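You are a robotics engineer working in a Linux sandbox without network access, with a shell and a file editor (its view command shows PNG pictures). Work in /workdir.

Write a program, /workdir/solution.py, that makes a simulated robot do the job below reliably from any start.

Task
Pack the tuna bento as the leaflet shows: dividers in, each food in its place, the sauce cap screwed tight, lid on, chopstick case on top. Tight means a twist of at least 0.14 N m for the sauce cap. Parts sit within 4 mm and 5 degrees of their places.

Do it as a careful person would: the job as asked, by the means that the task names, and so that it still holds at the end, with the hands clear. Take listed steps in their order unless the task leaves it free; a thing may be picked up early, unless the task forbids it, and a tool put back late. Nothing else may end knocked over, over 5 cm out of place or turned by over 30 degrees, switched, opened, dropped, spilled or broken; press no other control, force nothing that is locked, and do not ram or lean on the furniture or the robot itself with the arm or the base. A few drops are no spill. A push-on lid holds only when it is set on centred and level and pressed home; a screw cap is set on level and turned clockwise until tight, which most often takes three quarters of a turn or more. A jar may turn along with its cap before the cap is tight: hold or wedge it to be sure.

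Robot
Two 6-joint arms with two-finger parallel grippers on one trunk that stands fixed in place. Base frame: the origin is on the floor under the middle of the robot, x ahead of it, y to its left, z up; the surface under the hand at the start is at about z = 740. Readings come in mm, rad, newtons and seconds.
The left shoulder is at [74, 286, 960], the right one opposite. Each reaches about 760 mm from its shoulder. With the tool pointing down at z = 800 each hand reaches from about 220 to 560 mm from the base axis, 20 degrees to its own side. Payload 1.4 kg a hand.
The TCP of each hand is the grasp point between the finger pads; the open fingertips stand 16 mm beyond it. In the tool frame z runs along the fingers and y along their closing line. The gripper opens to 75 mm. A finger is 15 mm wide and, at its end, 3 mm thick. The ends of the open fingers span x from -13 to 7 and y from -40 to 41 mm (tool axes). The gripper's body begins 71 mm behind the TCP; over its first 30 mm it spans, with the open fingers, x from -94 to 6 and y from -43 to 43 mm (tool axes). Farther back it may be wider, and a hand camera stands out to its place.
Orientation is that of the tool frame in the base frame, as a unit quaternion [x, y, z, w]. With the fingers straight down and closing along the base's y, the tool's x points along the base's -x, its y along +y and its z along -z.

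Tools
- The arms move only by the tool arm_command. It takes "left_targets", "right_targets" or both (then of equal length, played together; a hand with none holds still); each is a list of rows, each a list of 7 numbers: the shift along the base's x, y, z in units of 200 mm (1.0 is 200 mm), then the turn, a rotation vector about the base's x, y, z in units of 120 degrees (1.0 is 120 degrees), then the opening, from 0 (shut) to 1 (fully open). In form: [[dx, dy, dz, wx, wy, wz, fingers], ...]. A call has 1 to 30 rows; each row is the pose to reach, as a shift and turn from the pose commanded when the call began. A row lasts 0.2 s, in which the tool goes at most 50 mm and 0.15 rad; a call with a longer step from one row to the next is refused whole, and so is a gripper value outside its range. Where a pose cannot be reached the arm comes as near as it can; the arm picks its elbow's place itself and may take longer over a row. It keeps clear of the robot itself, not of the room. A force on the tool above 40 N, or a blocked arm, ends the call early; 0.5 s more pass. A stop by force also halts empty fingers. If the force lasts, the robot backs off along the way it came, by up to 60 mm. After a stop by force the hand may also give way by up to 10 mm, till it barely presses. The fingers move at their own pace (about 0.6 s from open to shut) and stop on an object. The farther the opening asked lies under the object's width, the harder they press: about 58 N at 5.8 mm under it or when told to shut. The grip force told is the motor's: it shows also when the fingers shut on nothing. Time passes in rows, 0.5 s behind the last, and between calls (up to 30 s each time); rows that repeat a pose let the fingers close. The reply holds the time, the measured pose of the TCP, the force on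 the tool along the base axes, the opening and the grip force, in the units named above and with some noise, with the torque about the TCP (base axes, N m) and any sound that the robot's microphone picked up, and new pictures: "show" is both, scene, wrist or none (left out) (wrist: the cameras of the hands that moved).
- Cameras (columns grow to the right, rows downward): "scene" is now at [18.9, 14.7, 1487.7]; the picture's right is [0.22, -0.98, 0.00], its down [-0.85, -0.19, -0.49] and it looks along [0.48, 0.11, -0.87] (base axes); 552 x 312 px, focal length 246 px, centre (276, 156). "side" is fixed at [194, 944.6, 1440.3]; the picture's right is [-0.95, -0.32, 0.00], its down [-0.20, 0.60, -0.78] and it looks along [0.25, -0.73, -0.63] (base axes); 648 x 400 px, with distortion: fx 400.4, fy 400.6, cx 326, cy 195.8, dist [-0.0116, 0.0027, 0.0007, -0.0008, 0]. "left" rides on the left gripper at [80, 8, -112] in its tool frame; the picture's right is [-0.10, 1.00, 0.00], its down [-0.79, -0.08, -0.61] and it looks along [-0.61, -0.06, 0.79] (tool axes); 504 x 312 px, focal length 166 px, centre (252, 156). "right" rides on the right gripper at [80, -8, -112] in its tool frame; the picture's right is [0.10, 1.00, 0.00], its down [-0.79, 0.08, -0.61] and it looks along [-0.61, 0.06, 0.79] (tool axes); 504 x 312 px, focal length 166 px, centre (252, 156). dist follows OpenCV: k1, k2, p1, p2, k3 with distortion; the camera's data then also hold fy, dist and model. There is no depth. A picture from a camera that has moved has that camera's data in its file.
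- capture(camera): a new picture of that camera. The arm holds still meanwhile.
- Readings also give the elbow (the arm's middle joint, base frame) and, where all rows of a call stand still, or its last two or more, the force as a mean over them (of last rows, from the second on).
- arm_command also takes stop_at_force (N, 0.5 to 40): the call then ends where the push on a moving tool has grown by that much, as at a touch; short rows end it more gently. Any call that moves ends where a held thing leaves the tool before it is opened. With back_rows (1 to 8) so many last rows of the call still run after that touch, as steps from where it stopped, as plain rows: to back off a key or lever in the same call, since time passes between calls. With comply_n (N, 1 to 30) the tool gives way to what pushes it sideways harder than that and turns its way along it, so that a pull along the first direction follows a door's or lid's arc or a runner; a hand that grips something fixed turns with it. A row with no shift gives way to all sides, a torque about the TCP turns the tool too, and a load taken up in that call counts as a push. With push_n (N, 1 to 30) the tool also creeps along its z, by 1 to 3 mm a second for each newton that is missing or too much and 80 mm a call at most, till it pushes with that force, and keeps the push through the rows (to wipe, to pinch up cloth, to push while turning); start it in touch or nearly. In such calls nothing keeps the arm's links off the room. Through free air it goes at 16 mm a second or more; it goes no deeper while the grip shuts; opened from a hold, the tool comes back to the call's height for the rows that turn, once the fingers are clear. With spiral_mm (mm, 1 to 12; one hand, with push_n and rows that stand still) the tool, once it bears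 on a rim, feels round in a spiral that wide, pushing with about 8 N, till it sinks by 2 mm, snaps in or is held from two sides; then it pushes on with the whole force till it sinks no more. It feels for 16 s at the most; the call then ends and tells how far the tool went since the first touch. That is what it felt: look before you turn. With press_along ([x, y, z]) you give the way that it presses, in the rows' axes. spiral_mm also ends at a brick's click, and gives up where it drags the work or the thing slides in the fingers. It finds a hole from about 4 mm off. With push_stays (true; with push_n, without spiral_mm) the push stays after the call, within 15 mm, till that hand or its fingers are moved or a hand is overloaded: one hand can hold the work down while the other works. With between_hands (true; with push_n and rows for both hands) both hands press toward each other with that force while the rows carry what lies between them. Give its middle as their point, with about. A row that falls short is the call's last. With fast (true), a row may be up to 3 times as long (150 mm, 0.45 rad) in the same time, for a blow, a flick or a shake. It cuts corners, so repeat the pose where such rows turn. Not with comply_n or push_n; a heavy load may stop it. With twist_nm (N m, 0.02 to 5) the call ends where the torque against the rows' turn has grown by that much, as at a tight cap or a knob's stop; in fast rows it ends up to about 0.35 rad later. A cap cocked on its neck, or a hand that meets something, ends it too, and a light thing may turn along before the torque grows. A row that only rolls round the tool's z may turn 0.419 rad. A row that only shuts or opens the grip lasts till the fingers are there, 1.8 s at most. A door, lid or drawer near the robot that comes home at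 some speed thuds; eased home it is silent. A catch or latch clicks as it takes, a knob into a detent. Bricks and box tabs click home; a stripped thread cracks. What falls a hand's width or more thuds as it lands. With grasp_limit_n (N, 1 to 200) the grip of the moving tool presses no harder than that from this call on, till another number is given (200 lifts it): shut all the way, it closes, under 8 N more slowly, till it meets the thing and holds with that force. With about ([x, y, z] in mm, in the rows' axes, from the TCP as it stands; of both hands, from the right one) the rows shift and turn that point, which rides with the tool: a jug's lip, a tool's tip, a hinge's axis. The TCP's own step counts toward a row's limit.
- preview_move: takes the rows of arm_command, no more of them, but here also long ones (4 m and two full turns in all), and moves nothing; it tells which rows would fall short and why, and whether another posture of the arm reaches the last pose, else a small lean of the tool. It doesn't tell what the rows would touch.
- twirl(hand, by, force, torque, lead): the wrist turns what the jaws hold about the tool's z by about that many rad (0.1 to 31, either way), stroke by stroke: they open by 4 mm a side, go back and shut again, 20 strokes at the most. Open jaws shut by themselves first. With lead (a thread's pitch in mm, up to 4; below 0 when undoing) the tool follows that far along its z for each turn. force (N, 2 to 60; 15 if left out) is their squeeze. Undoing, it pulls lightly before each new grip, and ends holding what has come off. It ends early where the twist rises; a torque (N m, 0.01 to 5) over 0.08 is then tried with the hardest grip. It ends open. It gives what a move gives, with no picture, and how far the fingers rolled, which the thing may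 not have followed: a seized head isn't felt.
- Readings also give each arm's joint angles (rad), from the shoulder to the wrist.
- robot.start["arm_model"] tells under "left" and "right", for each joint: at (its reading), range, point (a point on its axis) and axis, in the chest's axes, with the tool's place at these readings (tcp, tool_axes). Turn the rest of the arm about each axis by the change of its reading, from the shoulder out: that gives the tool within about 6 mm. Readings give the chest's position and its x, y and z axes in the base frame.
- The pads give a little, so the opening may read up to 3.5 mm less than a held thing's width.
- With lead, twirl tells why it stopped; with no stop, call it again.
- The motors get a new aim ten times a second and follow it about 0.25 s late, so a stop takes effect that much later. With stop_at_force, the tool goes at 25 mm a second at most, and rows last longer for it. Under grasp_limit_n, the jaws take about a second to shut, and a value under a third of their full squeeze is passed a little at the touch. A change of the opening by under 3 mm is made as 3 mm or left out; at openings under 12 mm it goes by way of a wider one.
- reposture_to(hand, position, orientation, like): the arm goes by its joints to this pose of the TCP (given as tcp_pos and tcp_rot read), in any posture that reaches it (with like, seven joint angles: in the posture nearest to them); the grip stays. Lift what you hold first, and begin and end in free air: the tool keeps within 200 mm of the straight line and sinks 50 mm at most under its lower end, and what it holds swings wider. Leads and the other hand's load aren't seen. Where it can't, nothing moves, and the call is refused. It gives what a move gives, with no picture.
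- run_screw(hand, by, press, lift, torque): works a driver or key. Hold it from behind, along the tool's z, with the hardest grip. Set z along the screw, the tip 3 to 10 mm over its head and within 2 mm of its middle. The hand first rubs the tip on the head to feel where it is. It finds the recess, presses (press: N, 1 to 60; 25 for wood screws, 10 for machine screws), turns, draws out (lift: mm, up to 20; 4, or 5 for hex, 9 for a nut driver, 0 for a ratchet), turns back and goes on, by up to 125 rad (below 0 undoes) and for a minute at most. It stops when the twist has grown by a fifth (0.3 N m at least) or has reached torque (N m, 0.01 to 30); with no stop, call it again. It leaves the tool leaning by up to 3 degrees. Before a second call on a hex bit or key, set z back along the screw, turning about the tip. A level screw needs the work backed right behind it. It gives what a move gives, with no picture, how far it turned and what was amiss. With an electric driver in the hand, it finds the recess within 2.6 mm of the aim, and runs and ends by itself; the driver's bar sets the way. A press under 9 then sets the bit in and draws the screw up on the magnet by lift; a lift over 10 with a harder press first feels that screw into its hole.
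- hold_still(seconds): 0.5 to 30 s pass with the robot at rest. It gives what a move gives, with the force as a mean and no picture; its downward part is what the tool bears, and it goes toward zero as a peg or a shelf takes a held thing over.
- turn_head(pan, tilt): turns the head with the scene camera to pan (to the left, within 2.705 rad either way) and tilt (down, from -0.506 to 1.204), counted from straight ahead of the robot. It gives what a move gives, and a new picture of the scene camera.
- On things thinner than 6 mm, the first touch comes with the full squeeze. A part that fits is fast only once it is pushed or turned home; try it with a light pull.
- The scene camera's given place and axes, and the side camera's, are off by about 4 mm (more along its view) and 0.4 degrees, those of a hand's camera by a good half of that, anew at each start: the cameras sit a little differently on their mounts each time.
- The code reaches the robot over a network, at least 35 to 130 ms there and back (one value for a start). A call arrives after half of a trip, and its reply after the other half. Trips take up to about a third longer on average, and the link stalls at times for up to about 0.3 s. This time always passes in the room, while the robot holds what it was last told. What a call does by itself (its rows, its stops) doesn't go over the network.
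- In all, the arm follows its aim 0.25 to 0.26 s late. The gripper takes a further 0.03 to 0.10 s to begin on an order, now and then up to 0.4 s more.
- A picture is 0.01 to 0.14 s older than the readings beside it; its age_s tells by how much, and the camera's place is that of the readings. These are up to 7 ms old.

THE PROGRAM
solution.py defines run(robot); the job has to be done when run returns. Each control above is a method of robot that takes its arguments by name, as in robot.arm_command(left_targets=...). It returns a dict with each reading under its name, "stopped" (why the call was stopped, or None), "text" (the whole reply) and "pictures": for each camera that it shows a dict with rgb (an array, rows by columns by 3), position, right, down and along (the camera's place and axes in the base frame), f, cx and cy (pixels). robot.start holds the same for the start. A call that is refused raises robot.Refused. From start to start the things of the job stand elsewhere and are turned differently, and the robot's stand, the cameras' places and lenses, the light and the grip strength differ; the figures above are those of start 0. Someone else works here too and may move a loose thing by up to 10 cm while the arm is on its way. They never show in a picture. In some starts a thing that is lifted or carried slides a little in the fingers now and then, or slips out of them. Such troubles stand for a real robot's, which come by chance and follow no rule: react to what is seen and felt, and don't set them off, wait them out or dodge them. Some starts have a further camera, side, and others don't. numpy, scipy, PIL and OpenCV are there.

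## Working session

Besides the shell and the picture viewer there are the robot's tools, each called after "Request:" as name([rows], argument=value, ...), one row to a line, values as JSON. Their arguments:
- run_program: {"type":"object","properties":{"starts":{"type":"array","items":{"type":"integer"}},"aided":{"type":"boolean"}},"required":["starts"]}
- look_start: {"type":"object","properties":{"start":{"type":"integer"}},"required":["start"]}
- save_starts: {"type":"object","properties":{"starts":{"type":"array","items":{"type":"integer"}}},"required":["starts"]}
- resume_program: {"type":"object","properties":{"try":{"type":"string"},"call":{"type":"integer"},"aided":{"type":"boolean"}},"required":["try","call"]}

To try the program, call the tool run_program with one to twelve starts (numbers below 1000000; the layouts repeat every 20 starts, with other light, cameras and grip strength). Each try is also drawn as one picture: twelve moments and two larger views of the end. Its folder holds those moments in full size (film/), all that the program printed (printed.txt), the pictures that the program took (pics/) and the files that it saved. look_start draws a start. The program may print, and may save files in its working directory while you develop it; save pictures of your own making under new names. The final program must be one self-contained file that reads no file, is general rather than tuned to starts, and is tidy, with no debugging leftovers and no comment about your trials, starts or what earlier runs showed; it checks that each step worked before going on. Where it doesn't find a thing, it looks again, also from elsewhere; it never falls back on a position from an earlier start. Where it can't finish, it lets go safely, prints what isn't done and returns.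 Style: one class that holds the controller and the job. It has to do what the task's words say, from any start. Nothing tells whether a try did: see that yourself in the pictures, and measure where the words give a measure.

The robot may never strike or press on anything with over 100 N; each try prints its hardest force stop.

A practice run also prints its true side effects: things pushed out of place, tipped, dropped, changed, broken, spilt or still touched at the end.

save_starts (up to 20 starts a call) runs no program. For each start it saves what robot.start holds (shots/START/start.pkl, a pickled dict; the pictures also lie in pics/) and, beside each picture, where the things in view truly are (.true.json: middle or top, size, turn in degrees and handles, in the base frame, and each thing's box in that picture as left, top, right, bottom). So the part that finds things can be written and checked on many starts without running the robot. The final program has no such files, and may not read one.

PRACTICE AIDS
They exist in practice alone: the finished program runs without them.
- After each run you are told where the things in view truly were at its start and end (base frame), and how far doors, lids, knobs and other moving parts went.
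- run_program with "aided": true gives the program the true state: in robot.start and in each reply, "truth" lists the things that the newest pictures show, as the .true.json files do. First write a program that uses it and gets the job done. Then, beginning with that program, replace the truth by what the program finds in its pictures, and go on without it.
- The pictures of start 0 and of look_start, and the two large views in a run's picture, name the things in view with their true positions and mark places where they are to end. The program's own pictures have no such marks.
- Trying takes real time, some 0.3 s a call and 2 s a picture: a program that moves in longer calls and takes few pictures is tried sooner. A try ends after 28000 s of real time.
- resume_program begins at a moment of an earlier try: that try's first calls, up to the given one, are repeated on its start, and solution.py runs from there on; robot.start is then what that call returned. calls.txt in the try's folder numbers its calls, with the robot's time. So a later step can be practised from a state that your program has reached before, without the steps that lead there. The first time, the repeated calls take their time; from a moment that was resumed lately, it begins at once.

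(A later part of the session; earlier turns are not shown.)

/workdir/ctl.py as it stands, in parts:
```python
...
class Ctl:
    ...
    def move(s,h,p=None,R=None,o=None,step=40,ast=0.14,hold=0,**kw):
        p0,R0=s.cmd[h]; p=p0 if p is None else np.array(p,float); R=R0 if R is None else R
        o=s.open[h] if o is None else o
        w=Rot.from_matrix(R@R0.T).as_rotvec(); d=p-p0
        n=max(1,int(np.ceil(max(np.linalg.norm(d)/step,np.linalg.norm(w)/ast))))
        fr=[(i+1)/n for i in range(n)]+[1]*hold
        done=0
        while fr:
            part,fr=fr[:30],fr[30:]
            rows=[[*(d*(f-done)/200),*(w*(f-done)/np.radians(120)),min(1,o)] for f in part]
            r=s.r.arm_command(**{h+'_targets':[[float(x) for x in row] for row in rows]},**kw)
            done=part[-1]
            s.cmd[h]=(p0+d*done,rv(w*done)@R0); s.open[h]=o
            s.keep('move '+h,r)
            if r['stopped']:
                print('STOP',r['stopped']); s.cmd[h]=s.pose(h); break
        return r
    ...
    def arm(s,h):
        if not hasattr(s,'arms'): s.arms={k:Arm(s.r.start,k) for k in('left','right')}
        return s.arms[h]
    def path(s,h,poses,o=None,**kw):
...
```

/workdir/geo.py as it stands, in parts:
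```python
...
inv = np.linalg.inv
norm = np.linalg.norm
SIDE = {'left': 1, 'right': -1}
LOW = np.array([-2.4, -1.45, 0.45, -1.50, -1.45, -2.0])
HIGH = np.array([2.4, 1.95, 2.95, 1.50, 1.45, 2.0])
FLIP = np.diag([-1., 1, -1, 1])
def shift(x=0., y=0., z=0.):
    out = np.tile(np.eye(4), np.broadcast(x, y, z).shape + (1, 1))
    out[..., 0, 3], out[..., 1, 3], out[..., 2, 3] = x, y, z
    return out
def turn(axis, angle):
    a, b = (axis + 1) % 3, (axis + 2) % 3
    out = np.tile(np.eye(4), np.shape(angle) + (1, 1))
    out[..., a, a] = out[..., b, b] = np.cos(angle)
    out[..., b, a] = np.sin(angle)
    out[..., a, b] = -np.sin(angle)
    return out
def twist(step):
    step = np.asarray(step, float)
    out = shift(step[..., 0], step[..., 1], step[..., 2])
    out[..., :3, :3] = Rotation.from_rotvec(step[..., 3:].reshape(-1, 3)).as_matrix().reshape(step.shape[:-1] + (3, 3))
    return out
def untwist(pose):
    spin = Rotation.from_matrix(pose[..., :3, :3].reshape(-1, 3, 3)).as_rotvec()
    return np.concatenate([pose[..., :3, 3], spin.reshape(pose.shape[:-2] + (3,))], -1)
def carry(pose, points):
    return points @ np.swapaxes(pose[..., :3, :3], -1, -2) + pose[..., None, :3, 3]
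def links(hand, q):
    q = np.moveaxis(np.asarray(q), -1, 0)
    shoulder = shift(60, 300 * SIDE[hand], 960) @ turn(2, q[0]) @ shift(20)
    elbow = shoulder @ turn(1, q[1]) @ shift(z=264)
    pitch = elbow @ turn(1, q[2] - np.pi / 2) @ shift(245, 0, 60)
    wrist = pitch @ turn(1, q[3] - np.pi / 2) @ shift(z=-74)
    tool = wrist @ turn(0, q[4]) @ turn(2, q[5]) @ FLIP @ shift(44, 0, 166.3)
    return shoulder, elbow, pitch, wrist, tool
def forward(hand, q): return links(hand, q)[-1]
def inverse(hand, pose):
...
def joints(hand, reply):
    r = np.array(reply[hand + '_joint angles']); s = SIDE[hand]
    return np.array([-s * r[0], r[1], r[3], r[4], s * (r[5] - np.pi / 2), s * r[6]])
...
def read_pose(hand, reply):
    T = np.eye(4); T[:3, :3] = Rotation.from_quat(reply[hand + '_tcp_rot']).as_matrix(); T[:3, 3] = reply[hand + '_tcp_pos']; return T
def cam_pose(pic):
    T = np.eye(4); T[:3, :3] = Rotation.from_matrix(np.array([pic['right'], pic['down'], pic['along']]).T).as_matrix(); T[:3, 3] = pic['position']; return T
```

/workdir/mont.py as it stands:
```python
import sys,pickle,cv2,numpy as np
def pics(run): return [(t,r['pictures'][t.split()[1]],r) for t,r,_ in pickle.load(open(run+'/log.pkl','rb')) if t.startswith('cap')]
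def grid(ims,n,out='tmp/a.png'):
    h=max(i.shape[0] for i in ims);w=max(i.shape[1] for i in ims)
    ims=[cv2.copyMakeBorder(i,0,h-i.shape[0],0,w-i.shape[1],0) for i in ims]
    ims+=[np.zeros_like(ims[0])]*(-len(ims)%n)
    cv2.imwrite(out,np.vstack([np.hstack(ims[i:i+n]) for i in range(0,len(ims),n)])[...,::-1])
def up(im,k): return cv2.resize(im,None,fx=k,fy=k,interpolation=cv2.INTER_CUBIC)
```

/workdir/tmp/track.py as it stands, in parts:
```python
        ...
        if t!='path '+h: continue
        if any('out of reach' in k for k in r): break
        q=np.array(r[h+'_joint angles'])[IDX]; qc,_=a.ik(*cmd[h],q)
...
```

```bash
cd /workdir; python - <<'E'
import pickle,numpy as np
from geo import *
np.set_printoptions(precision=4,suppress=True,linewidth=170)
for h in('left','right'):
    E=[];F=[]
    for i in range(20):
        s=pickle.load(open(f'shots/{i}/start.pkl','rb'));m=s['arm_model'][h]
        q=joints(h,{h+'_joint angles':m['at']});T=forward(h,q)
        E.append(untwist(inv(T)@cam_pose(s['pictures'][h]))); F.append(T[:3,3]-np.array(m['tcp'])-[0,0,960])
    print(h,np.mean(E,0),np.std(E,0),np.mean(F,0),np.std(F,0))
E
cat > dev.py <<'E'
import pickle,time
from types import SimpleNamespace
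from geo import *
np.set_printoptions(precision=2,suppress=True,linewidth=170)
MOUNT={'left':twist([79.4,8.1,-111.5,-.4957,-.5477,1.6020]),'right':twist([79.4,-7.6,-112.0,-.5333,-.4845,1.4160])}
BAND=np.array([5.5,26,10,9,14.5,12])*1e-3
PARK={h:np.array([SIDE[h]*1.25,-.15,1.5,1.4,0,0]) for h in SIDE}
class Dev:
    def __init__(s,robot):
        s.robot=robot; s.last=dict(robot.start); s.log=[]; s.arm={}; s.t0=time.time()
        for h in SIDE:
            q=joints(h,s.last); s.arm[h]=SimpleNamespace(q=q,cmd=q.copy(),slack=np.zeros(6),opening=s.last[h+'_width'],goal=q.copy())
    def note(s,r,tag,hand=None):
        s.last.update(r)
        for h,a in s.arm.items():
            if h+'_tcp_pos' in r:
                T=forward(h,joints(h,r)); T[:3,3]=r[h+'_tcp_pos']; q=inverse(h,T)
                a.slack=np.clip(a.slack+np.sign(q-a.q)*np.maximum(abs(q-a.q)-.001,0)/.003,-1,1); a.q=q
        s.log.append(dict(tag=tag,hand=hand,r=r,**{h:{k:np.copy(v) for k,v in vars(a).items()} for h,a in s.arm.items()}))
        return r
    def sync(s,h,q=None):
        a=s.arm[h]; q=a.q if q is None else q; T=forward(h,q)
        r=s.robot.reposture_to(hand=h,position=T[:3,3].tolist(),orientation=Rotation.from_matrix(T[:3,:3]).as_quat().tolist())
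        a.cmd=q.copy(); a.goal=q.copy(); return s.note(r,'sync',h)
    def play(s,h,cmds,opening=None,tag='play',step=1.,**kw):
        a=s.arm[h]; a.opening=a.opening if opening is None else opening; rows=[]; prev=a.cmd
        for q in cmds:
            d=untwist(inv(forward(h,prev))@forward(h,q))
            n=int(max(norm(d[:3])/(42*step),norm(d[3:])/(.13*step),abs(q-prev).max()/.2))+1
            rows+=list(np.linspace(prev,q,n+1)[1:]); prev=q
        for i in range(0,len(rows),30):
            part=np.array(rows[i:i+30]); T0=forward(h,a.cmd); T=forward(h,part)
            R=np.c_[(T-T0)[:,:3,3]/200,untwist(T@inv(T0))[:,3:]/np.radians(120),np.full(len(T),min(1,a.opening/75))]
            k=dict(kw)
            if i+30<len(rows): k.pop('show',None)
            r=s.robot.arm_command(**{h+'_targets':R.tolist()},**k); a.cmd=part[-1]; s.note(r,tag,h)
            bad=[k+': '+str(r[k]) for k in r if 'out of reach' in k]
            if r['stopped'] or bad:
                print('STOP',tag,r['stopped'],bad); a.cmd=a.q.copy(); a.goal=a.q.copy(); r['halt']=True; break
        return r
    def band(s,h,q): return BAND
    def follow(s,h,path,opening=None,hold=2,**kw):
        a=s.arm[h]; prev=a.goal; lean=np.clip((a.cmd-a.goal)/s.band(h,prev),-1,1); cmds=[]
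        for q in path:
            lean=np.clip(lean+(q-prev)/.004,-1,1); prev=q; cmds.append(q+lean*s.band(h,q))
        a.goal=prev.copy()
        return s.play(h,cmds+[cmds[-1]]*hold,opening,**kw)
    def jpath(s,h,q):
        a=s.arm[h]; d=untwist(inv(forward(h,a.goal))@forward(h,q))
        n=int(max(norm(d[:3])/33,norm(d[3:])/.11,abs(q-a.goal).max()/.12))+1
        return list(np.linspace(a.goal,q,n+1)[1:])
    def line(s,h,T,step=25):
        T0=forward(h,s.arm[h].goal); d=untwist(inv(T0)@T); n=int(max(norm(d[:3])/step,norm(d[3:])/.1))+1
        return list(inverse(h,T0@twist(np.linspace(0,1,n+1)[1:,None]*d)))
    def settle(s,h,q,tol=1.,tries=5,**kw):
        a=s.arm[h]; a.goal=q.copy(); lever=np.array([400,450,450,250,180,120.])
        for i in range(tries):
            e=q-a.q; d=untwist(inv(forward(h,q))@forward(h,a.q))
            if norm(d[:3])<tol and norm(d[3:])<tol*.008: break
            lag=a.cmd-a.q; b=s.band(h,q); go=abs(e)*lever>.45*tol
            want=np.where(lag*e>0,np.maximum(abs(lag)+.001*(i>0),.8*b),.85*b)*np.sign(e)
            s.play(h,[np.where(go,q+want,a.cmd)]*3,tag='settle',**kw)
        return i
    def save(s):
        pickle.dump(s.log,open('log.pkl','wb')); print('real',round(time.time()-s.t0),'calls',len(s.log),'sim',s.last['t'])
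    def truth(s,name): return [t for t in s.last['truth'] if t['name']==name]
def project(cam,P,f=166.2,c=(251.5,155.5)):
    C=carry(inv(cam),P); return C[...,:2]/np.maximum(C[...,2:],1)*f+c
HANDPTS=np.array([[x,y,z] for x,z in((-13,16),(7,16),(-94,-71),(6,-71),(-94,-101),(-90,-170),(105,-90),(105,-140)) for y in(-45,45)],float)
E
cat > exp/data1.py <<'E'
import os; os.environ['OMP_NUM_THREADS']='1'
import sys; sys.path.insert(0,'/workdir')
from dev import *
def run(robot):
    s=Dev(robot); rng=np.random.default_rng(int(robot.start['left_tcp_pos'][0]*10))
    try:
        s.note(robot.start,'start')
        for h in SIDE:
            s.sync(h); s.follow(h,s.jpath(h,PARK[h]),tag='park')
        s.note(robot.turn_head(pan=0.1,tilt=1.05),'head')
        box=s.truth('bento box')[0]; rack=s.truth('long divider')[0]['centre']; things=list(s.last['truth'])
        B=shift(*box['centre'])@turn(2,np.radians(box['yaw']))
        t=np.linspace(-1,1,5); rim=carry(B,np.array([[120*a,84*b,27] for a in t for b in t if max(abs(a),abs(b))==1]))
        def free(h,Q,zmin):
            T=forward(h,Q); P=carry(T,HANDPTS); L=links(h,Q)
            return (P[...,2].min(-1)>zmin)&((P[...,0]<rack[0]+225+.5*(P[...,2]-740))|(P[...,2]>1040)).all(-1)&((P[...,0]>200)|(P[...,2]>930)).all(-1)&(Q>LOW).all(-1)&(Q<HIGH).all(-1)&(P[...,1].min(-1)>rack[1]-680)
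        def sample(h,c,spread,z,tilt,n=3000):
            T=shift(c[0]+rng.uniform(-spread,spread/2,n),c[1]+rng.uniform(-spread,spread,n),rng.uniform(*z,n))@turn(2,rng.uniform(-3.1,3.1,n))@turn(0,rng.uniform(-tilt,tilt,n))@turn(1,rng.uniform(-tilt,tilt,n))@FLIP
            return inverse(h,T)
        def goto(h,q,zmin,tag):
            a=s.arm[h]; path=s.jpath(h,q)
            if not free(h,np.array(path),zmin-3).all():
                up=lambda q:inverse(h,shift(-.08*(forward(h,q)[0,3]-60),0,max(10,930-forward(h,q)[2,3]))@forward(h,q))
                if not(free(h,np.linspace(up(a.goal),up(q),12),zmin-3).all()): return False
                s.follow(h,s.jpath(h,up(a.goal)),hold=0); s.follow(h,s.jpath(h,up(q)),hold=0); path=s.jpath(h,q)
            r=s.follow(h,path,hold=3,tag=tag,show='wrist')
            if r.get('halt'): s.sync(h)
            return True
        for h in SIDE:
            Q=sample(h,box['centre'],260,(850,1000),.4,30000); uv=project(forward(h,Q)@MOUNT[h],rim)
            vis=(uv[...,0]>10)&(uv[...,0]<494)&(uv[...,1]>8)&(uv[...,1]<300)&~((uv[...,1]>125)&(abs(uv[...,0]-252)<115))
            Q=Q[free(h,Q,835)&(vis.sum(1)>=11)][:(18 if h=='left' else 12)]
            s.follow(h,s.jpath(h,np.array([-SIDE[h]*.3,.1,1.5,1.5,0,0])),hold=0)
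            for q in Q: goto(h,q,835,'box')
            if h=='left':
                for name,c in(('rack',rack),('lid',s.truth('bento lid')[0]['centre'])):
                    Q=sample(h,c,150,(850,920),.25); uv=project(forward(h,Q)@MOUNT[h],np.array([c]))[:,0]
                    for q in Q[free(h,Q,830)&(abs(uv[:,0]-252)<60)&(abs(uv[:,1]-90)<35)][:2]: goto(h,q,830,name)
            else:
                for x,dy,z in((330,-200,930),(440,-200,930),(440,-380,930),(330,-380,930)):
                    q=inverse(h,shift(x+rack[0]-400,rack[1]+dy,z)@turn(2,np.arctan2(rack[1]+dy+300,x+rack[0]-460))@turn(1,.15)@FLIP)
                    if free(h,q,830): goto(h,q,830,'over')
                for t in sorted([t for t in things if max(t['size'])<60],key=lambda t:t['centre'][1]):
                    Q=sample(h,t['centre'],120,(835,870),.3,8000); uv=project(forward(h,Q)@MOUNT[h],np.array([t['centre']]))[:,0]
                    for q in Q[free(h,Q,820)&(abs(uv[:,0]-252)<60)&(abs(uv[:,1]-95)<35)][:1]: goto(h,q,820,'food')
            s.follow(h,s.jpath(h,inverse(h,shift(-30,0,max(0,960-forward(h,s.arm[h].goal)[2,3]))@forward(h,s.arm[h].goal)).clip(LOW,HIGH)),hold=0)
            s.follow(h,s.jpath(h,np.array([s.arm[h].goal[0],-.1,1.5,1.5,0,0])),hold=0)
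            s.follow(h,s.jpath(h,PARK[h]),tag='park')
        s.note(robot.capture(camera='scene'),'scene')
    finally: s.save()
E
cp exp/data1.py solution.py
```

```text
left [  79.4775    7.9931 -111.5311   -0.4964   -0.5476    1.6019] [0.6672 0.4916 0.0939 0.0012 0.0008 0.0009] [-0.0047  0.0011 -0.0038] [0.0322 0.0319 0.032 ]
right [  79.5164   -7.6761 -112.0162   -0.5334   -0.484     1.4158] [0.3856 0.3104 0.1148 0.0012 0.0008 0.001 ] [-0.0033  0.0033  0.0023] [0.0348 0.0314 0.0337]
```

Request:
run_program(starts=[0,9], aided=true)

```text
start 0: the program ran to its end; ended at 224 s after 64 calls; force stops 0; side effects: none; picture: runs/011_start0/film.png
truly, at the start (base frame, mm): bento box middle [547.0, 22.0, 775.0], turned -180.0 degrees; long divider middle [393.0, 70.0, 767.0], turned -90.0 degrees; bento lid middle [427.0, 489.0, 761.0], turned -2.0 degrees; short divider middle [355.0, 70.0, 767.0], turned -90.0 degrees; short divider middle [317.0, 70.0, 767.0], turned -90.0 degrees; rice ball middle [645.0, -111.0, 754.0], turned 19.0 degrees; omelette slice middle [560.0, -255.0, 761.0], turned -90.0 degrees; cucumber roll middle [280.0, -327.0, 758.0], turned -169.0 degrees; rice ball middle [650.0, -187.0, 755.0], turned 32.0 degrees; omelette slice middle [502.0, -339.0, 761.0], turned 98.0 degrees; cucumber roll middle [364.0, -145.0, 762.0], turned 75.0 degrees; seared tuna slice middle [410.0, -252.0, 758.0], turned -47.0 degrees; seared tuna slice middle [480.0, -215.0, 758.0], turned -90.0 degrees; seared tuna slice middle [560.0, -315.0, 758.0], turned -20.0 degrees; bean cup middle [575.0, -388.0, 757.0], turned -12.0 degrees; ginger cup middle [327.0, -72.0, 763.0], turned -1.0 degrees
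truly, at the end (base frame, mm): bento box middle [547.0, 22.0, 775.0], turned -180.0 degrees; long divider middle [393.0, 70.0, 767.0], turned -90.0 degrees; bento lid middle [427.0, 489.0, 761.0], turned -2.0 degrees; short divider middle [355.0, 70.0, 767.0], turned -90.0 degrees; short divider middle [317.0, 70.0, 767.0], turned -90.0 degrees; rice ball middle [645.0, -111.0, 754.0], turned 19.0 degrees; omelette slice middle [560.0, -255.0, 761.0], turned -90.0 degrees; cucumber roll middle [280.0, -327.0, 758.0], turned -169.0 degrees; rice ball middle [650.0, -187.0, 755.0], turned 32.0 degrees; omelette slice middle [502.0, -339.0, 761.0], turned 98.0 degrees; cucumber roll middle [364.0, -145.0, 762.0], turned 75.0 degrees; seared tuna slice middle [410.0, -252.0, 758.0], turned -47.0 degrees; seared tuna slice middle [480.0, -215.0, 758.0], turned -90.0 degrees; seared tuna slice middle [560.0, -315.0, 758.0], turned -20.0 degrees; bean cup middle [575.0, -388.0, 757.0], turned -12.0 degrees; ginger cup middle [327.0, -72.0, 763.0], turned -1.0 degrees
real 113 calls 65 sim 224.1

start 9: the program ran to its end; ended at 241 s after 70 calls; force stops 0; side effects: none; picture: runs/011_start9/film.png
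truly, at the start (base frame, mm): bento box middle [594.0, 48.0, 777.0], turned 93.0 degrees; long divider middle [443.0, 20.0, 767.0], turned -90.0 degrees; bento lid middle [535.0, 408.0, 761.0], turned 70.0 degrees; short divider middle [405.0, 20.0, 767.0], turned -90.0 degrees; short divider middle [367.0, 20.0, 767.0], turned -90.0 degrees; rice ball middle [703.0, -304.0, 754.0], turned 133.0 degrees; omelette slice middle [610.0, -305.0, 761.0], turned -90.0 degrees; cucumber roll middle [367.0, -351.0, 762.0], turned -24.0 degrees; rice ball middle [558.0, -446.0, 755.0], turned -78.0 degrees; omelette slice middle [610.0, -365.0, 761.0], turned -90.0 degrees; cucumber roll middle [363.0, -148.0, 762.0], turned -31.0 degrees; seared tuna slice middle [439.0, -235.0, 758.0], turned 55.0 degrees; seared tuna slice middle [595.0, -262.0, 758.0], turned -70.0 degrees; seared tuna slice middle [531.0, -348.0, 758.0], turned -28.0 degrees; bean cup middle [657.0, -435.0, 758.0], turned 76.0 degrees; ginger cup middle [364.0, -214.0, 763.0], turned 103.0 degrees
truly, at the end (base frame, mm): bento box middle [594.0, 48.0, 777.0], turned 93.0 degrees; long divider middle [443.0, 20.0, 767.0], turned -90.0 degrees; bento lid middle [535.0, 408.0, 761.0], turned 70.0 degrees; short divider middle [405.0, 20.0, 767.0], turned -90.0 degrees; short divider middle [367.0, 20.0, 767.0], turned -90.0 degrees; rice ball middle [703.0, -304.0, 754.0], turned 133.0 degrees; omelette slice middle [610.0, -305.0, 761.0], turned -90.0 degrees; cucumber roll middle [367.0, -351.0, 762.0], turned -24.0 degrees; rice ball middle [558.0, -446.0, 755.0], turned -78.0 degrees; omelette slice middle [610.0, -365.0, 761.0], turned -90.0 degrees; cucumber roll middle [363.0, -148.0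, 762.0], turned -31.0 degrees; seared tuna slice middle [439.0, -235.0, 758.0], turned 55.0 degrees; seared tuna slice middle [595.0, -262.0, 758.0], turned -70.0 degrees; seared tuna slice middle [531.0, -348.0, 758.0], turned -28.0 degrees; bean cup middle [657.0, -435.0, 758.0], turned 76.0 degrees; ginger cup middle [364.0, -214.0, 763.0], turned 103.0 degrees
real 121 calls 71 sim 240.7
```

```bash
cd /workdir; ls -la --time-style=full-iso runs/011_start0/log.pkl runs/011_start9/log.pkl; cat > tmp/show.py <<'E'
import sys; sys.path.insert(0,'/workdir')
import pickle,cv2,numpy as np
from mont import grid,up
def views(run,tags=None):
    out=[]
    for i,e in enumerate(pickle.load(open(run+'/log.pkl','rb'))):
        for c,p in (e['r'].get('pictures') or {}).items():
            if tags is None or e['tag'] in tags: out.append((i,e,c,p))
    return out
if __name__=='__main__':
    ims=[]
    for i,e,c,p in views(sys.argv[1],sys.argv[2].split(',')):
        im=np.ascontiguousarray(p['rgb'][:int(sys.argv[3])]); cv2.putText(im,f'{i} {e["tag"]}',(2,12),0,.45,(0,0,255)); ims.append(im)
    grid(ims,3)
E
python tmp/show.py runs/011_start9 over,food 220
```

```text
-rw-r--r-- 1 agent agent 25794608 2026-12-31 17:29:36.849083935 +0000 runs/011_start0/log.pkl
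-rw-r--r-- 1 agent agent 25824582 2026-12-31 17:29:44.569084261 +0000 runs/011_start9/log.pkl
```

View /workdir/tmp/a.png

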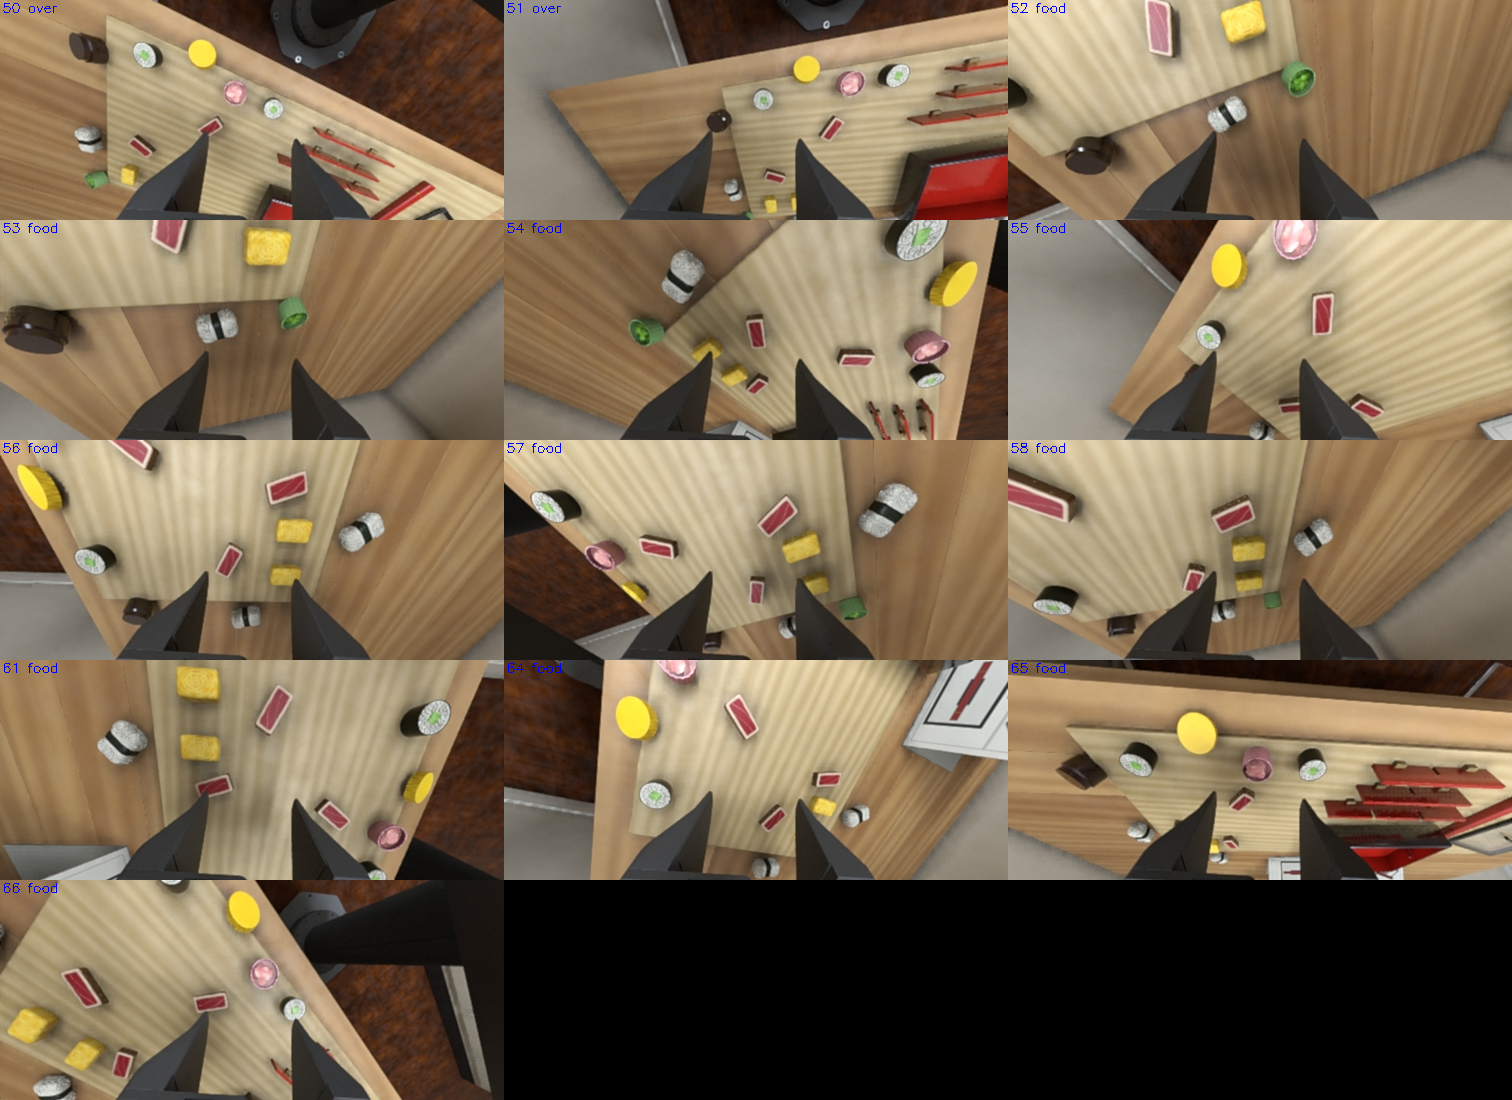

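Request:
run_program(starts=[3,5,6,7,11,13,16,18,19,2], aided=true)

```text
start 3: the program ran to its end; ended at 256 s after 68 calls; force stops 1, the hardest at 52 N; side effects: none; picture: runs/012_start3/film.png
truly, at the start (base frame, mm): bento box middle [562.0, 217.0, 777.0], turned -90.0 degrees; long divider middle [435.0, 218.0, 767.0], turned -90.0 degrees; bento lid middle [524.0, 598.0, 761.0], turned 168.0 degrees; short divider middle [397.0, 218.0, 767.0], turned -90.0 degrees; short divider middle [359.0, 218.0, 767.0], turned -90.0 degrees; rice ball middle [689.0, -12.0, 755.0], turned -10.0 degrees; omelette slice middle [615.0, -102.0, 761.0], turned -64.0 degrees; cucumber roll middle [338.0, -105.0, 762.0], turned -167.0 degrees; rice ball middle [636.0, -213.0, 764.0], turned 129.0 degrees; omelette slice middle [560.0, -200.0, 761.0], turned 59.0 degrees; cucumber roll middle [447.0, -34.0, 762.0], turned 105.0 degrees; seared tuna slice middle [399.0, -112.0, 758.0], turned -176.0 degrees; seared tuna slice middle [519.0, -68.0, 758.0], turned -90.0 degrees; seared tuna slice middle [504.0, -127.0, 758.0], turned 145.0 degrees; bean cup middle [360.0, 77.0, 763.0], turned -26.0 degrees; ginger cup middle [390.0, -193.0, 763.0], turned 129.0 degrees
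truly, at the end (base frame, mm): bento box middle [562.0, 217.0, 777.0], turned -90.0 degrees; long divider middle [435.0, 218.0, 767.0], turned -90.0 degrees; bento lid middle [524.0, 598.0, 761.0], turned 168.0 degrees; short divider middle [397.0, 218.0, 767.0], turned -90.0 degrees; short divider middle [359.0, 218.0, 767.0], turned -90.0 degrees; rice ball middle [689.0, -12.0, 755.0], turned -10.0 degrees; omelette slice middle [615.0, -102.0, 761.0], turned -64.0 degrees; cucumber roll middle [338.0, -105.0, 762.0], turned -167.0 degrees; rice ball middle [636.0, -213.0, 764.0], turned 129.0 degrees; omelette slice middle [560.0, -200.0, 761.0], turned 59.0 degrees; cucumber roll middle [447.0, -34.0, 762.0], turned 105.0 degrees; seared tuna slice middle [399.0, -112.0, 758.0], turned -176.0 degrees; seared tuna slice middle [519.0, -68.0, 758.0], turned -90.0 degrees; seared tuna slice middle [504.0, -127.0, 758.0], turned 145.0 degrees; bean cup middle [360.0, 77.0, 763.0], turned -26.0 degrees; ginger cup middle [390.0, -193.0, 763.0], turned 129.0 degrees
STOP park stopped in row 15 (right hand): the force on the tool passed its limit at 52 N (the readings are from after the stop); the commanded pose is now the measured one []
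STOP food None ["right hand out of reach, approached as far as the arm can: row 11 (row 11: the arm can't take that pose from this posture; short by 12.0 mm and 0.035 rad)"]
real 137 calls 69 sim 255.7

start 5: the program ran to its end; ended at 255 s after 65 calls; force stops 0; side effects: none; picture: runs/012_start5/film.png
truly, at the start (base frame, mm): bento box middle [636.0, 55.0, 775.0], turned -81.0 degrees; long divider middle [443.0, 70.0, 767.0], turned -90.0 degrees; bento lid middle [483.0, 439.0, 761.0], turned 9.0 degrees; short divider middle [405.0, 70.0, 767.0], turned -90.0 degrees; short divider middle [367.0, 70.0, 767.0], turned -90.0 degrees; rice ball middle [610.0, -161.0, 764.0], turned 117.0 degrees; omelette slice middle [637.0, -243.0, 761.0], turned -17.0 degrees; cucumber roll middle [367.0, -297.0, 762.0], turned 114.0 degrees; rice ball middle [687.0, -306.0, 760.0], turned 68.0 degrees; omelette slice middle [610.0, -315.0, 761.0], turned -90.0 degrees; cucumber roll middle [645.0, -381.0, 758.0], turned 115.0 degrees; seared tuna slice middle [373.0, -55.0, 758.0], turned -73.0 degrees; seared tuna slice middle [530.0, -215.0, 758.0], turned -90.0 degrees; seared tuna slice middle [531.0, -306.0, 758.0], turned -148.0 degrees; bean cup middle [487.0, -108.0, 763.0], turned -155.0 degrees; ginger cup middle [437.0, -385.0, 758.0], turned 140.0 degrees
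truly, at the end (base frame, mm): bento box middle [636.0, 55.0, 775.0], turned -81.0 degrees; long divider middle [443.0, 70.0, 767.0], turned -90.0 degrees; bento lid middle [483.0, 439.0, 761.0], turned 9.0 degrees; short divider middle [405.0, 70.0, 767.0], turned -90.0 degrees; short divider middle [367.0, 70.0, 767.0], turned -90.0 degrees; rice ball middle [610.0, -161.0, 764.0], turned 117.0 degrees; omelette slice middle [637.0, -243.0, 761.0], turned -17.0 degrees; cucumber roll middle [367.0, -297.0, 762.0], turned 114.0 degrees; rice ball middle [687.0, -306.0, 760.0], turned 68.0 degrees; omelette slice middle [610.0, -315.0, 761.0], turned -90.0 degrees; cucumber roll middle [645.0, -381.0, 758.0], turned 115.0 degrees; seared tuna slice middle [373.0, -55.0, 758.0], turned -73.0 degrees; seared tuna slice middle [530.0, -215.0, 758.0], turned -90.0 degrees; seared tuna slice middle [531.0, -306.0, 758.0], turned -148.0 degrees; bean cup middle [487.0, -108.0, 763.0], turned -155.0 degrees; ginger cup middle [437.0, -385.0, 758.0], turned 140.0 degrees
real 130 calls 66 sim 255.3

start 6: the program ran to its end; ended at 253 s after 64 calls; force stops 0; side effects: none; picture: runs/012_start6/film.png
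truly, at the start (base frame, mm): bento box middle [565.0, 139.0, 777.0], turned -91.0 degrees; long divider middle [438.0, 140.0, 767.0], turned -91.0 degrees; bento lid middle [603.0, 518.0, 761.0], turned 32.0 degrees; short divider middle [400.0, 140.0, 767.0], turned -91.0 degrees; short divider middle [362.0, 141.0, 767.0], turned -91.0 degrees; rice ball middle [677.0, -285.0, 760.0], turned -68.0 degrees; omelette slice middle [496.0, -279.0, 761.0], turned -54.0 degrees; cucumber roll middle [488.0, -116.0, 762.0], turned -118.0 degrees; rice ball middle [694.0, 53.0, 754.0], turned 68.0 degrees; omelette slice middle [603.0, -273.0, 761.0], turned 148.0 degrees; cucumber roll middle [309.0, -259.0, 755.0], turned 85.0 degrees; seared tuna slice middle [501.0, -53.0, 758.0], turned -125.0 degrees; seared tuna slice middle [614.0, -195.0, 758.0], turned 66.0 degrees; seared tuna slice middle [546.0, -171.0, 758.0], turned -4.0 degrees; bean cup middle [358.0, -192.0, 763.0], turned -67.0 degrees; ginger cup middle [400.0, -262.0, 763.0], turned -169.0 degrees
truly, at the end (base frame, mm): bento box middle [565.0, 139.0, 777.0], turned -91.0 degrees; long divider middle [438.0, 140.0, 767.0], turned -91.0 degrees; bento lid middle [603.0, 518.0, 761.0], turned 32.0 degrees; short divider middle [400.0, 140.0, 767.0], turned -91.0 degrees; short divider middle [362.0, 141.0, 767.0], turned -91.0 degrees; rice ball middle [677.0, -285.0, 760.0], turned -68.0 degrees; omelette slice middle [496.0, -279.0, 761.0], turned -54.0 degrees; cucumber roll middle [488.0, -116.0, 762.0], turned -118.0 degrees; rice ball middle [694.0, 53.0, 754.0], turned 68.0 degrees; omelette slice middle [603.0, -273.0, 761.0], turned 148.0 degrees; cucumber roll middle [309.0, -259.0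, 755.0], turned 85.0 degrees; seared tuna slice middle [501.0, -53.0, 758.0], turned -125.0 degrees; seared tuna slice middle [614.0, -195.0, 758.0], turned 66.0 degrees; seared tuna slice middle [546.0, -171.0, 758.0], turned -4.0 degrees; bean cup middle [358.0, -192.0, 763.0], turned -67.0 degrees; ginger cup middle [400.0, -262.0, 763.0], turned -169.0 degrees
STOP play stopped in row 10 (right hand): the arm was blocked; the commanded pose is now the measured one []
real 131 calls 65 sim 252.4

start 7: the program ran to its end; ended at 198 s after 62 calls; force stops 1, the hardest at 44 N; side effects: none; picture: runs/012_start7/film.png
truly, at the start (base frame, mm): bento box middle [541.0, 205.0, 777.0], turned 71.0 degrees; long divider middle [386.0, 221.0, 767.0], turned -89.0 degrees; bento lid middle [442.0, 655.0, 761.0], turned -97.0 degrees; short divider middle [348.0, 221.0, 767.0], turned -89.0 degrees; short divider middle [310.0, 220.0, 767.0], turned -89.0 degrees; rice ball middle [538.0, -6.0, 764.0], turned 19.0 degrees; omelette slice middle [490.0, -179.0, 761.0], turned -167.0 degrees; cucumber roll middle [328.0, -101.0, 762.0], turned 112.0 degrees; rice ball middle [644.0, 12.0, 755.0], turned -162.0 degrees; omelette slice middle [440.0, -184.0, 761.0], turned 24.0 degrees; cucumber roll middle [294.0, -26.0, 762.0], turned 102.0 degrees; seared tuna slice middle [401.0, -62.0, 758.0], turned -88.0 degrees; seared tuna slice middle [469.0, -58.0, 758.0], turned -69.0 degrees; seared tuna slice middle [478.0, -122.0, 758.0], turned -89.0 degrees; bean cup middle [596.0, -231.0, 758.0], turned -122.0 degrees; ginger cup middle [373.0, -214.0, 763.0], turned 157.0 degrees
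truly, at the end (base frame, mm): bento box middle [541.0, 205.0, 777.0], turned 71.0 degrees; long divider middle [386.0, 221.0, 767.0], turned -89.0 degrees; bento lid middle [442.0, 655.0, 761.0], turned -97.0 degrees; short divider middle [348.0, 221.0, 767.0], turned -89.0 degrees; short divider middle [310.0, 220.0, 767.0], turned -89.0 degrees; rice ball middle [538.0, -6.0, 764.0], turned 19.0 degrees; omelette slice middle [490.0, -179.0, 761.0], turned -167.0 degrees; cucumber roll middle [328.0, -101.0, 762.0], turned 112.0 degrees; rice ball middle [644.0, 12.0, 755.0], turned -162.0 degrees; omelette slice middle [440.0, -184.0, 761.0], turned 24.0 degrees; cucumber roll middle [294.0, -26.0, 762.0], turned 102.0 degrees; seared tuna slice middle [401.0, -62.0, 758.0], turned -88.0 degrees; seared tuna slice middle [469.0, -58.0, 758.0], turned -69.0 degrees; seared tuna slice middle [478.0, -122.0, 758.0], turned -89.0 degrees; bean cup middle [596.0, -231.0, 758.0], turned -122.0 degrees; ginger cup middle [373.0, -214.0, 763.0], turned 157.0 degrees
STOP park stopped in row 10 (right hand): the force on the tool passed its limit at 44 N (the readings are from after the stop); the commanded pose is now the measured one []
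STOP food None ['right hand out of reach, approached as far as the arm can: row 5 (row 5: joint 4 at its end (1 is at the shoulder); short by 3.0 mm and 0.017 rad)']
real 111 calls 63 sim 197.7

start 11: the program ran to its end; ended at 244 s after 66 calls; force stops 0; side effects: none; picture: runs/012_start11/film.png
truly, at the start (base frame, mm): bento box middle [568.0, 113.0, 775.0], turned 92.0 degrees; long divider middle [393.0, 120.0, 767.0], turned -90.0 degrees; bento lid middle [480.0, 498.0, 761.0], turned -75.0 degrees; short divider middle [355.0, 120.0, 767.0], turned -90.0 degrees; short divider middle [317.0, 120.0, 767.0], turned -90.0 degrees; rice ball middle [560.0, -75.0, 764.0], turned -90.0 degrees; omelette slice middle [557.0, -168.0, 761.0], turned 162.0 degrees; cucumber roll middle [338.0, -261.0, 762.0], turned -6.0 degrees; rice ball middle [657.0, -124.0, 755.0], turned 20.0 degrees; omelette slice middle [560.0, -265.0, 761.0], turned -90.0 degrees; cucumber roll middle [345.0, -126.0, 762.0], turned 2.0 degrees; seared tuna slice middle [333.0, -64.0, 758.0], turned 95.0 degrees; seared tuna slice middle [480.0, -165.0, 758.0], turned -90.0 degrees; seared tuna slice middle [503.0, -233.0, 758.0], turned 159.0 degrees; bean cup middle [484.0, -95.0, 763.0], turned -132.0 degrees; ginger cup middle [424.0, -218.0, 763.0], turned 95.0 degrees
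truly, at the end (base frame, mm): bento box middle [568.0, 113.0, 775.0], turned 92.0 degrees; long divider middle [393.0, 120.0, 767.0], turned -90.0 degrees; bento lid middle [480.0, 498.0, 761.0], turned -75.0 degrees; short divider middle [355.0, 120.0, 767.0], turned -90.0 degrees; short divider middle [317.0, 120.0, 767.0], turned -90.0 degrees; rice ball middle [560.0, -75.0, 764.0], turned -90.0 degrees; omelette slice middle [557.0, -168.0, 761.0], turned 162.0 degrees; cucumber roll middle [338.0, -261.0, 762.0], turned -6.0 degrees; rice ball middle [657.0, -124.0, 755.0], turned 20.0 degrees; omelette slice middle [560.0, -265.0, 761.0], turned -90.0 degrees; cucumber roll middle [345.0, -126.0, 762.0], turned 2.0 degrees; seared tuna slice middle [333.0, -64.0, 758.0], turned 95.0 degrees; seared tuna slice middle [480.0, -165.0, 758.0], turned -90.0 degrees; seared tuna slice middle [503.0, -233.0, 758.0], turned 159.0 degrees; bean cup middle [484.0, -95.0, 763.0], turned -132.0 degrees; ginger cup middle [424.0, -218.0, 763.0], turned 95.0 degrees
real 130 calls 67 sim 243.7

start 13: the program ran to its end; ended at 227 s after 67 calls; force stops 0; side effects: none; picture: runs/012_start13/film.png
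truly, at the start (base frame, mm): bento box middle [506.0, 69.0, 775.0], turned -13.0 degrees; long divider middle [343.0, 20.0, 767.0], turned -90.0 degrees; bento lid middle [418.0, 441.0, 761.0], turned -178.0 degrees; short divider middle [305.0, 20.0, 767.0], turned -90.0 degrees; short divider middle [267.0, 20.0, 767.0], turned -90.0 degrees; rice ball middle [596.0, -368.0, 755.0], turned 5.0 degrees; omelette slice middle [486.0, -332.0, 761.0], turned 89.0 degrees; cucumber roll middle [440.0, -143.0, 762.0], turned -164.0 degrees; rice ball middle [602.0, -179.0, 754.0], turned -77.0 degrees; omelette slice middle [517.0, -395.0, 761.0], turned -95.0 degrees; cucumber roll middle [357.0, -343.0, 762.0], turned 163.0 degrees; seared tuna slice middle [369.0, -142.0, 758.0], turned 101.0 degrees; seared tuna slice middle [430.0, -265.0, 758.0], turned -90.0 degrees; seared tuna slice middle [430.0, -325.0, 758.0], turned -90.0 degrees; bean cup middle [287.0, -280.0, 763.0], turned 65.0 degrees; ginger cup middle [427.0, -433.0, 758.0], turned 48.0 degrees
truly, at the end (base frame, mm): bento box middle [506.0, 69.0, 775.0], turned -13.0 degrees; long divider middle [343.0, 20.0, 767.0], turned -90.0 degrees; bento lid middle [418.0, 441.0, 761.0], turned -178.0 degrees; short divider middle [305.0, 20.0, 767.0], turned -90.0 degrees; short divider middle [267.0, 20.0, 767.0], turned -90.0 degrees; rice ball middle [596.0, -368.0, 755.0], turned 5.0 degrees; omelette slice middle [486.0, -332.0, 761.0], turned 89.0 degrees; cucumber roll middle [440.0, -143.0, 762.0], turned -164.0 degrees; rice ball middle [602.0, -179.0, 754.0], turned -77.0 degrees; omelette slice middle [517.0, -395.0, 761.0], turned -95.0 degrees; cucumber roll middle [357.0, -343.0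, 762.0], turned 163.0 degrees; seared tuna slice middle [369.0, -142.0, 758.0], turned 101.0 degrees; seared tuna slice middle [430.0, -265.0, 758.0], turned -90.0 degrees; seared tuna slice middle [430.0, -325.0, 758.0], turned -90.0 degrees; bean cup middle [287.0, -280.0, 763.0], turned 65.0 degrees; ginger cup middle [427.0, -433.0, 758.0], turned 48.0 degrees
real 117 calls 68 sim 227.1

start 16: the program ran to its end; ended at 230 s after 67 calls; force stops 0; side effects: none; picture: runs/012_start16/film.png
truly, at the start (base frame, mm): bento box middle [520.0, 48.0, 777.0], turned -112.0 degrees; long divider middle [343.0, 20.0, 767.0], turned -90.0 degrees; bento lid middle [396.0, 412.0, 761.0], turned -96.0 degrees; short divider middle [305.0, 20.0, 767.0], turned -90.0 degrees; short divider middle [267.0, 20.0, 767.0], turned -90.0 degrees; rice ball middle [562.0, -166.0, 764.0], turned -125.0 degrees; omelette slice middle [480.0, -277.0, 761.0], turned 84.0 degrees; cucumber roll middle [442.0, -201.0, 762.0], turned -15.0 degrees; rice ball middle [589.0, -358.0, 760.0], turned -62.0 degrees; omelette slice middle [510.0, -365.0, 761.0], turned -90.0 degrees; cucumber roll middle [258.0, -274.0, 762.0], turned -25.0 degrees; seared tuna slice middle [228.0, -378.0, 751.0], turned -179.0 degrees; seared tuna slice middle [421.0, -321.0, 758.0], turned -69.0 degrees; seared tuna slice middle [405.0, -375.0, 758.0], turned -65.0 degrees; bean cup middle [225.0, -215.0, 758.0], turned 17.0 degrees; ginger cup middle [346.0, -155.0, 763.0], turned 117.0 degrees
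truly, at the end (base frame, mm): bento box middle [520.0, 48.0, 777.0], turned -112.0 degrees; long divider middle [343.0, 20.0, 767.0], turned -90.0 degrees; bento lid middle [396.0, 412.0, 761.0], turned -96.0 degrees; short divider middle [305.0, 20.0, 767.0], turned -90.0 degrees; short divider middle [267.0, 20.0, 767.0], turned -90.0 degrees; rice ball middle [562.0, -166.0, 764.0], turned -125.0 degrees; omelette slice middle [480.0, -277.0, 761.0], turned 84.0 degrees; cucumber roll middle [442.0, -201.0, 762.0], turned -15.0 degrees; rice ball middle [589.0, -358.0, 760.0], turned -62.0 degrees; omelette slice middle [510.0, -365.0, 761.0], turned -90.0 degrees; cucumber roll middle [258.0, -274.0, 762.0], turned -25.0 degrees; seared tuna slice middle [228.0, -378.0, 751.0], turned -179.0 degrees; seared tuna slice middle [421.0, -321.0, 758.0], turned -69.0 degrees; seared tuna slice middle [405.0, -375.0, 758.0], turned -65.0 degrees; bean cup middle [225.0, -215.0, 758.0], turned 17.0 degrees; ginger cup middle [346.0, -155.0, 763.0], turned 117.0 degrees
real 120 calls 68 sim 229.9

start 18: the program ran to its end; ended at 120 s after 37 calls; force stops 1, the hardest at 53 N; side effects: none; picture: runs/012_start18/film.png
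truly, at the start (base frame, mm): bento box middle [520.0, 170.0, 777.0], turned -90.0 degrees; long divider middle [393.0, 170.0, 767.0], turned -90.0 degrees; bento lid middle [409.0, 579.0, 761.0], turned 156.0 degrees; short divider middle [355.0, 170.0, 767.0], turned -90.0 degrees; short divider middle [317.0, 170.0, 767.0], turned -90.0 degrees; rice ball middle [573.0, 2.0, 764.0], turned -81.0 degrees; omelette slice middle [546.0, -183.0, 761.0], turned -102.0 degrees; cucumber roll middle [272.0, -12.0, 756.0], turned 95.0 degrees; rice ball middle [655.0, -200.0, 754.0], turned -99.0 degrees; omelette slice middle [553.0, -252.0, 761.0], turned -62.0 degrees; cucumber roll middle [339.0, -28.0, 762.0], turned -96.0 degrees; seared tuna slice middle [306.0, -221.0, 758.0], turned -98.0 degrees; seared tuna slice middle [481.0, -244.0, 758.0], turned -53.0 degrees; seared tuna slice middle [480.0, -175.0, 758.0], turned -90.0 degrees; bean cup middle [389.0, -222.0, 763.0], turned -98.0 degrees; ginger cup middle [484.0, -82.0, 763.0], turned 134.0 degrees
truly, at the end (base frame, mm): bento box middle [520.0, 170.0, 777.0], turned -90.0 degrees; long divider middle [393.0, 170.0, 767.0], turned -90.0 degrees; bento lid middle [409.0, 579.0, 761.0], turned 156.0 degrees; short divider middle [355.0, 170.0, 767.0], turned -90.0 degrees; short divider middle [317.0, 170.0, 767.0], turned -90.0 degrees; rice ball middle [573.0, 2.0, 764.0], turned -81.0 degrees; omelette slice middle [546.0, -183.0, 761.0], turned -102.0 degrees; cucumber roll middle [272.0, -12.0, 756.0], turned 95.0 degrees; rice ball middle [655.0, -200.0, 754.0], turned -99.0 degrees; omelette slice middle [553.0, -252.0, 761.0], turned -62.0 degrees; cucumber roll middle [339.0, -28.0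, 762.0], turned -96.0 degrees; seared tuna slice middle [306.0, -221.0, 758.0], turned -98.0 degrees; seared tuna slice middle [481.0, -244.0, 758.0], turned -53.0 degrees; seared tuna slice middle [480.0, -175.0, 758.0], turned -90.0 degrees; bean cup middle [389.0, -222.0, 763.0], turned -98.0 degrees; ginger cup middle [484.0, -82.0, 763.0], turned 134.0 degrees
STOP park stopped in row 14 (right hand): the force on the tool passed its limit at 53 N (the readings are from after the stop); the commanded pose is now the measured one []
STOP play None ['right hand out of reach, approached as far as the arm can: row 1 (row 1: joint 4 at its end (1 is at the shoulder); short by 20.0 mm and 0.105 rad)']
STOP play None ['right hand out of reach, approached as far as the arm can: row 1 (row 1: joint 4 at its end (1 is at the shoulder); short by 15.0 mm and 0.087 rad)']
STOP play None ['right hand out of reach, approached as far as the arm can: row 1 (row 1: joint 4 at its end (1 is at the shoulder); short by 24.0 mm and 0.105 rad)']
STOP park None ['right hand out of reach, approached as far as the arm can: row 1 (row 1: joint 4 at its end (1 is at the shoulder); short by 27.0 mm and 0.105 rad)']
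real 70 calls 38 sim 119.3

start 19: the program ran to its end; ended at 224 s after 67 calls; force stops 0; side effects: none; picture: runs/012_start19/film.png
truly, at the start (base frame, mm): bento box middle [530.0, 31.0, 777.0], turned -103.0 degrees; long divider middle [393.0, 20.0, 767.0], turned -90.0 degrees; bento lid middle [517.0, 400.0, 761.0], turned -47.0 degrees; short divider middle [355.0, 20.0, 767.0], turned -90.0 degrees; short divider middle [317.0, 20.0, 767.0], turned -90.0 degrees; rice ball middle [627.0, -202.0, 763.0], turned 118.0 degrees; omelette slice middle [534.0, -299.0, 761.0], turned -84.0 degrees; cucumber roll middle [327.0, -154.0, 762.0], turned -73.0 degrees; rice ball middle [512.0, -448.0, 755.0], turned -71.0 degrees; omelette slice middle [560.0, -365.0, 761.0], turned -90.0 degrees; cucumber roll middle [446.0, -152.0, 762.0], turned 128.0 degrees; seared tuna slice middle [480.0, -205.0, 758.0], turned -90.0 degrees; seared tuna slice middle [444.0, -260.0, 758.0], turned 95.0 degrees; seared tuna slice middle [450.0, -347.0, 758.0], turned 157.0 degrees; bean cup middle [400.0, -305.0, 763.0], turned -90.0 degrees; ginger cup middle [400.0, -370.0, 763.0], turned -90.0 degrees
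truly, at the end (base frame, mm): bento box middle [530.0, 31.0, 777.0], turned -103.0 degrees; long divider middle [393.0, 20.0, 767.0], turned -90.0 degrees; bento lid middle [517.0, 400.0, 761.0], turned -47.0 degrees; short divider middle [355.0, 20.0, 767.0], turned -90.0 degrees; short divider middle [317.0, 20.0, 767.0], turned -90.0 degrees; rice ball middle [627.0, -202.0, 763.0], turned 118.0 degrees; omelette slice middle [534.0, -299.0, 761.0], turned -84.0 degrees; cucumber roll middle [327.0, -154.0, 762.0], turned -73.0 degrees; rice ball middle [512.0, -448.0, 755.0], turned -71.0 degrees; omelette slice middle [560.0, -365.0, 761.0], turned -90.0 degrees; cucumber roll middle [446.0, -152.0, 762.0], turned 128.0 degrees; seared tuna slice middle [480.0, -205.0, 758.0], turned -90.0 degrees; seared tuna slice middle [444.0, -260.0, 758.0], turned 95.0 degrees; seared tuna slice middle [450.0, -347.0, 758.0], turned 157.0 degrees; bean cup middle [400.0, -305.0, 763.0], turned -90.0 degrees; ginger cup middle [400.0, -370.0, 763.0], turned -90.0 degrees
real 117 calls 68 sim 223.9

start 2: the program ran to its end; ended at 241 s after 68 calls; force stops 0; side effects: none; picture: runs/012_start2/film.png
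truly, at the start (base frame, mm): bento box middle [511.0, 63.0, 775.0], turned 166.0 degrees; long divider middle [343.0, 20.0, 767.0], turned -90.0 degrees; bento lid middle [440.0, 440.0, 761.0], turned 128.0 degrees; short divider middle [305.0, 20.0, 767.0], turned -90.0 degrees; short divider middle [267.0, 20.0, 767.0], turned -90.0 degrees; rice ball middle [586.0, -246.0, 754.0], turned -179.0 degrees; omelette slice middle [506.0, -267.0, 761.0], turned -69.0 degrees; cucumber roll middle [288.0, -438.0, 756.0], turned 46.0 degrees; rice ball middle [502.0, -103.0, 764.0], turned -106.0 degrees; omelette slice middle [540.0, -323.0, 761.0], turned -22.0 degrees; cucumber roll middle [419.0, -438.0, 756.0], turned -163.0 degrees; seared tuna slice middle [252.0, -195.0, 758.0], turned 42.0 degrees; seared tuna slice middle [388.0, -266.0, 758.0], turned 99.0 degrees; seared tuna slice middle [415.0, -386.0, 758.0], turned 88.0 degrees; bean cup middle [275.0, -375.0, 763.0], turned -39.0 degrees; ginger cup middle [352.0, -336.0, 763.0], turned -116.0 degrees
truly, at the end (base frame, mm): bento box middle [511.0, 63.0, 775.0], turned 166.0 degrees; long divider middle [343.0, 20.0, 767.0], turned -90.0 degrees; bento lid middle [440.0, 440.0, 761.0], turned 128.0 degrees; short divider middle [305.0, 20.0, 767.0], turned -90.0 degrees; short divider middle [267.0, 20.0, 767.0], turned -90.0 degrees; rice ball middle [586.0, -246.0, 754.0], turned -179.0 degrees; omelette slice middle [506.0, -267.0, 761.0], turned -69.0 degrees; cucumber roll middle [288.0, -438.0, 756.0], turned 46.0 degrees; rice ball middle [502.0, -103.0, 764.0], turned -106.0 degrees; omelette slice middle [540.0, -323.0, 761.0], turned -22.0 degrees; cucumber roll middle [419.0,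 -438.0, 756.0], turned -163.0 degrees; seared tuna slice middle [252.0, -195.0, 758.0], turned 42.0 degrees; seared tuna slice middle [388.0, -266.0, 758.0], turned 99.0 degrees; seared tuna slice middle [415.0, -386.0, 758.0], turned 88.0 degrees; bean cup middle [275.0, -375.0, 763.0], turned -39.0 degrees; ginger cup middle [352.0, -336.0, 763.0], turned -116.0 degrees
real 125 calls 69 sim 240.5
```

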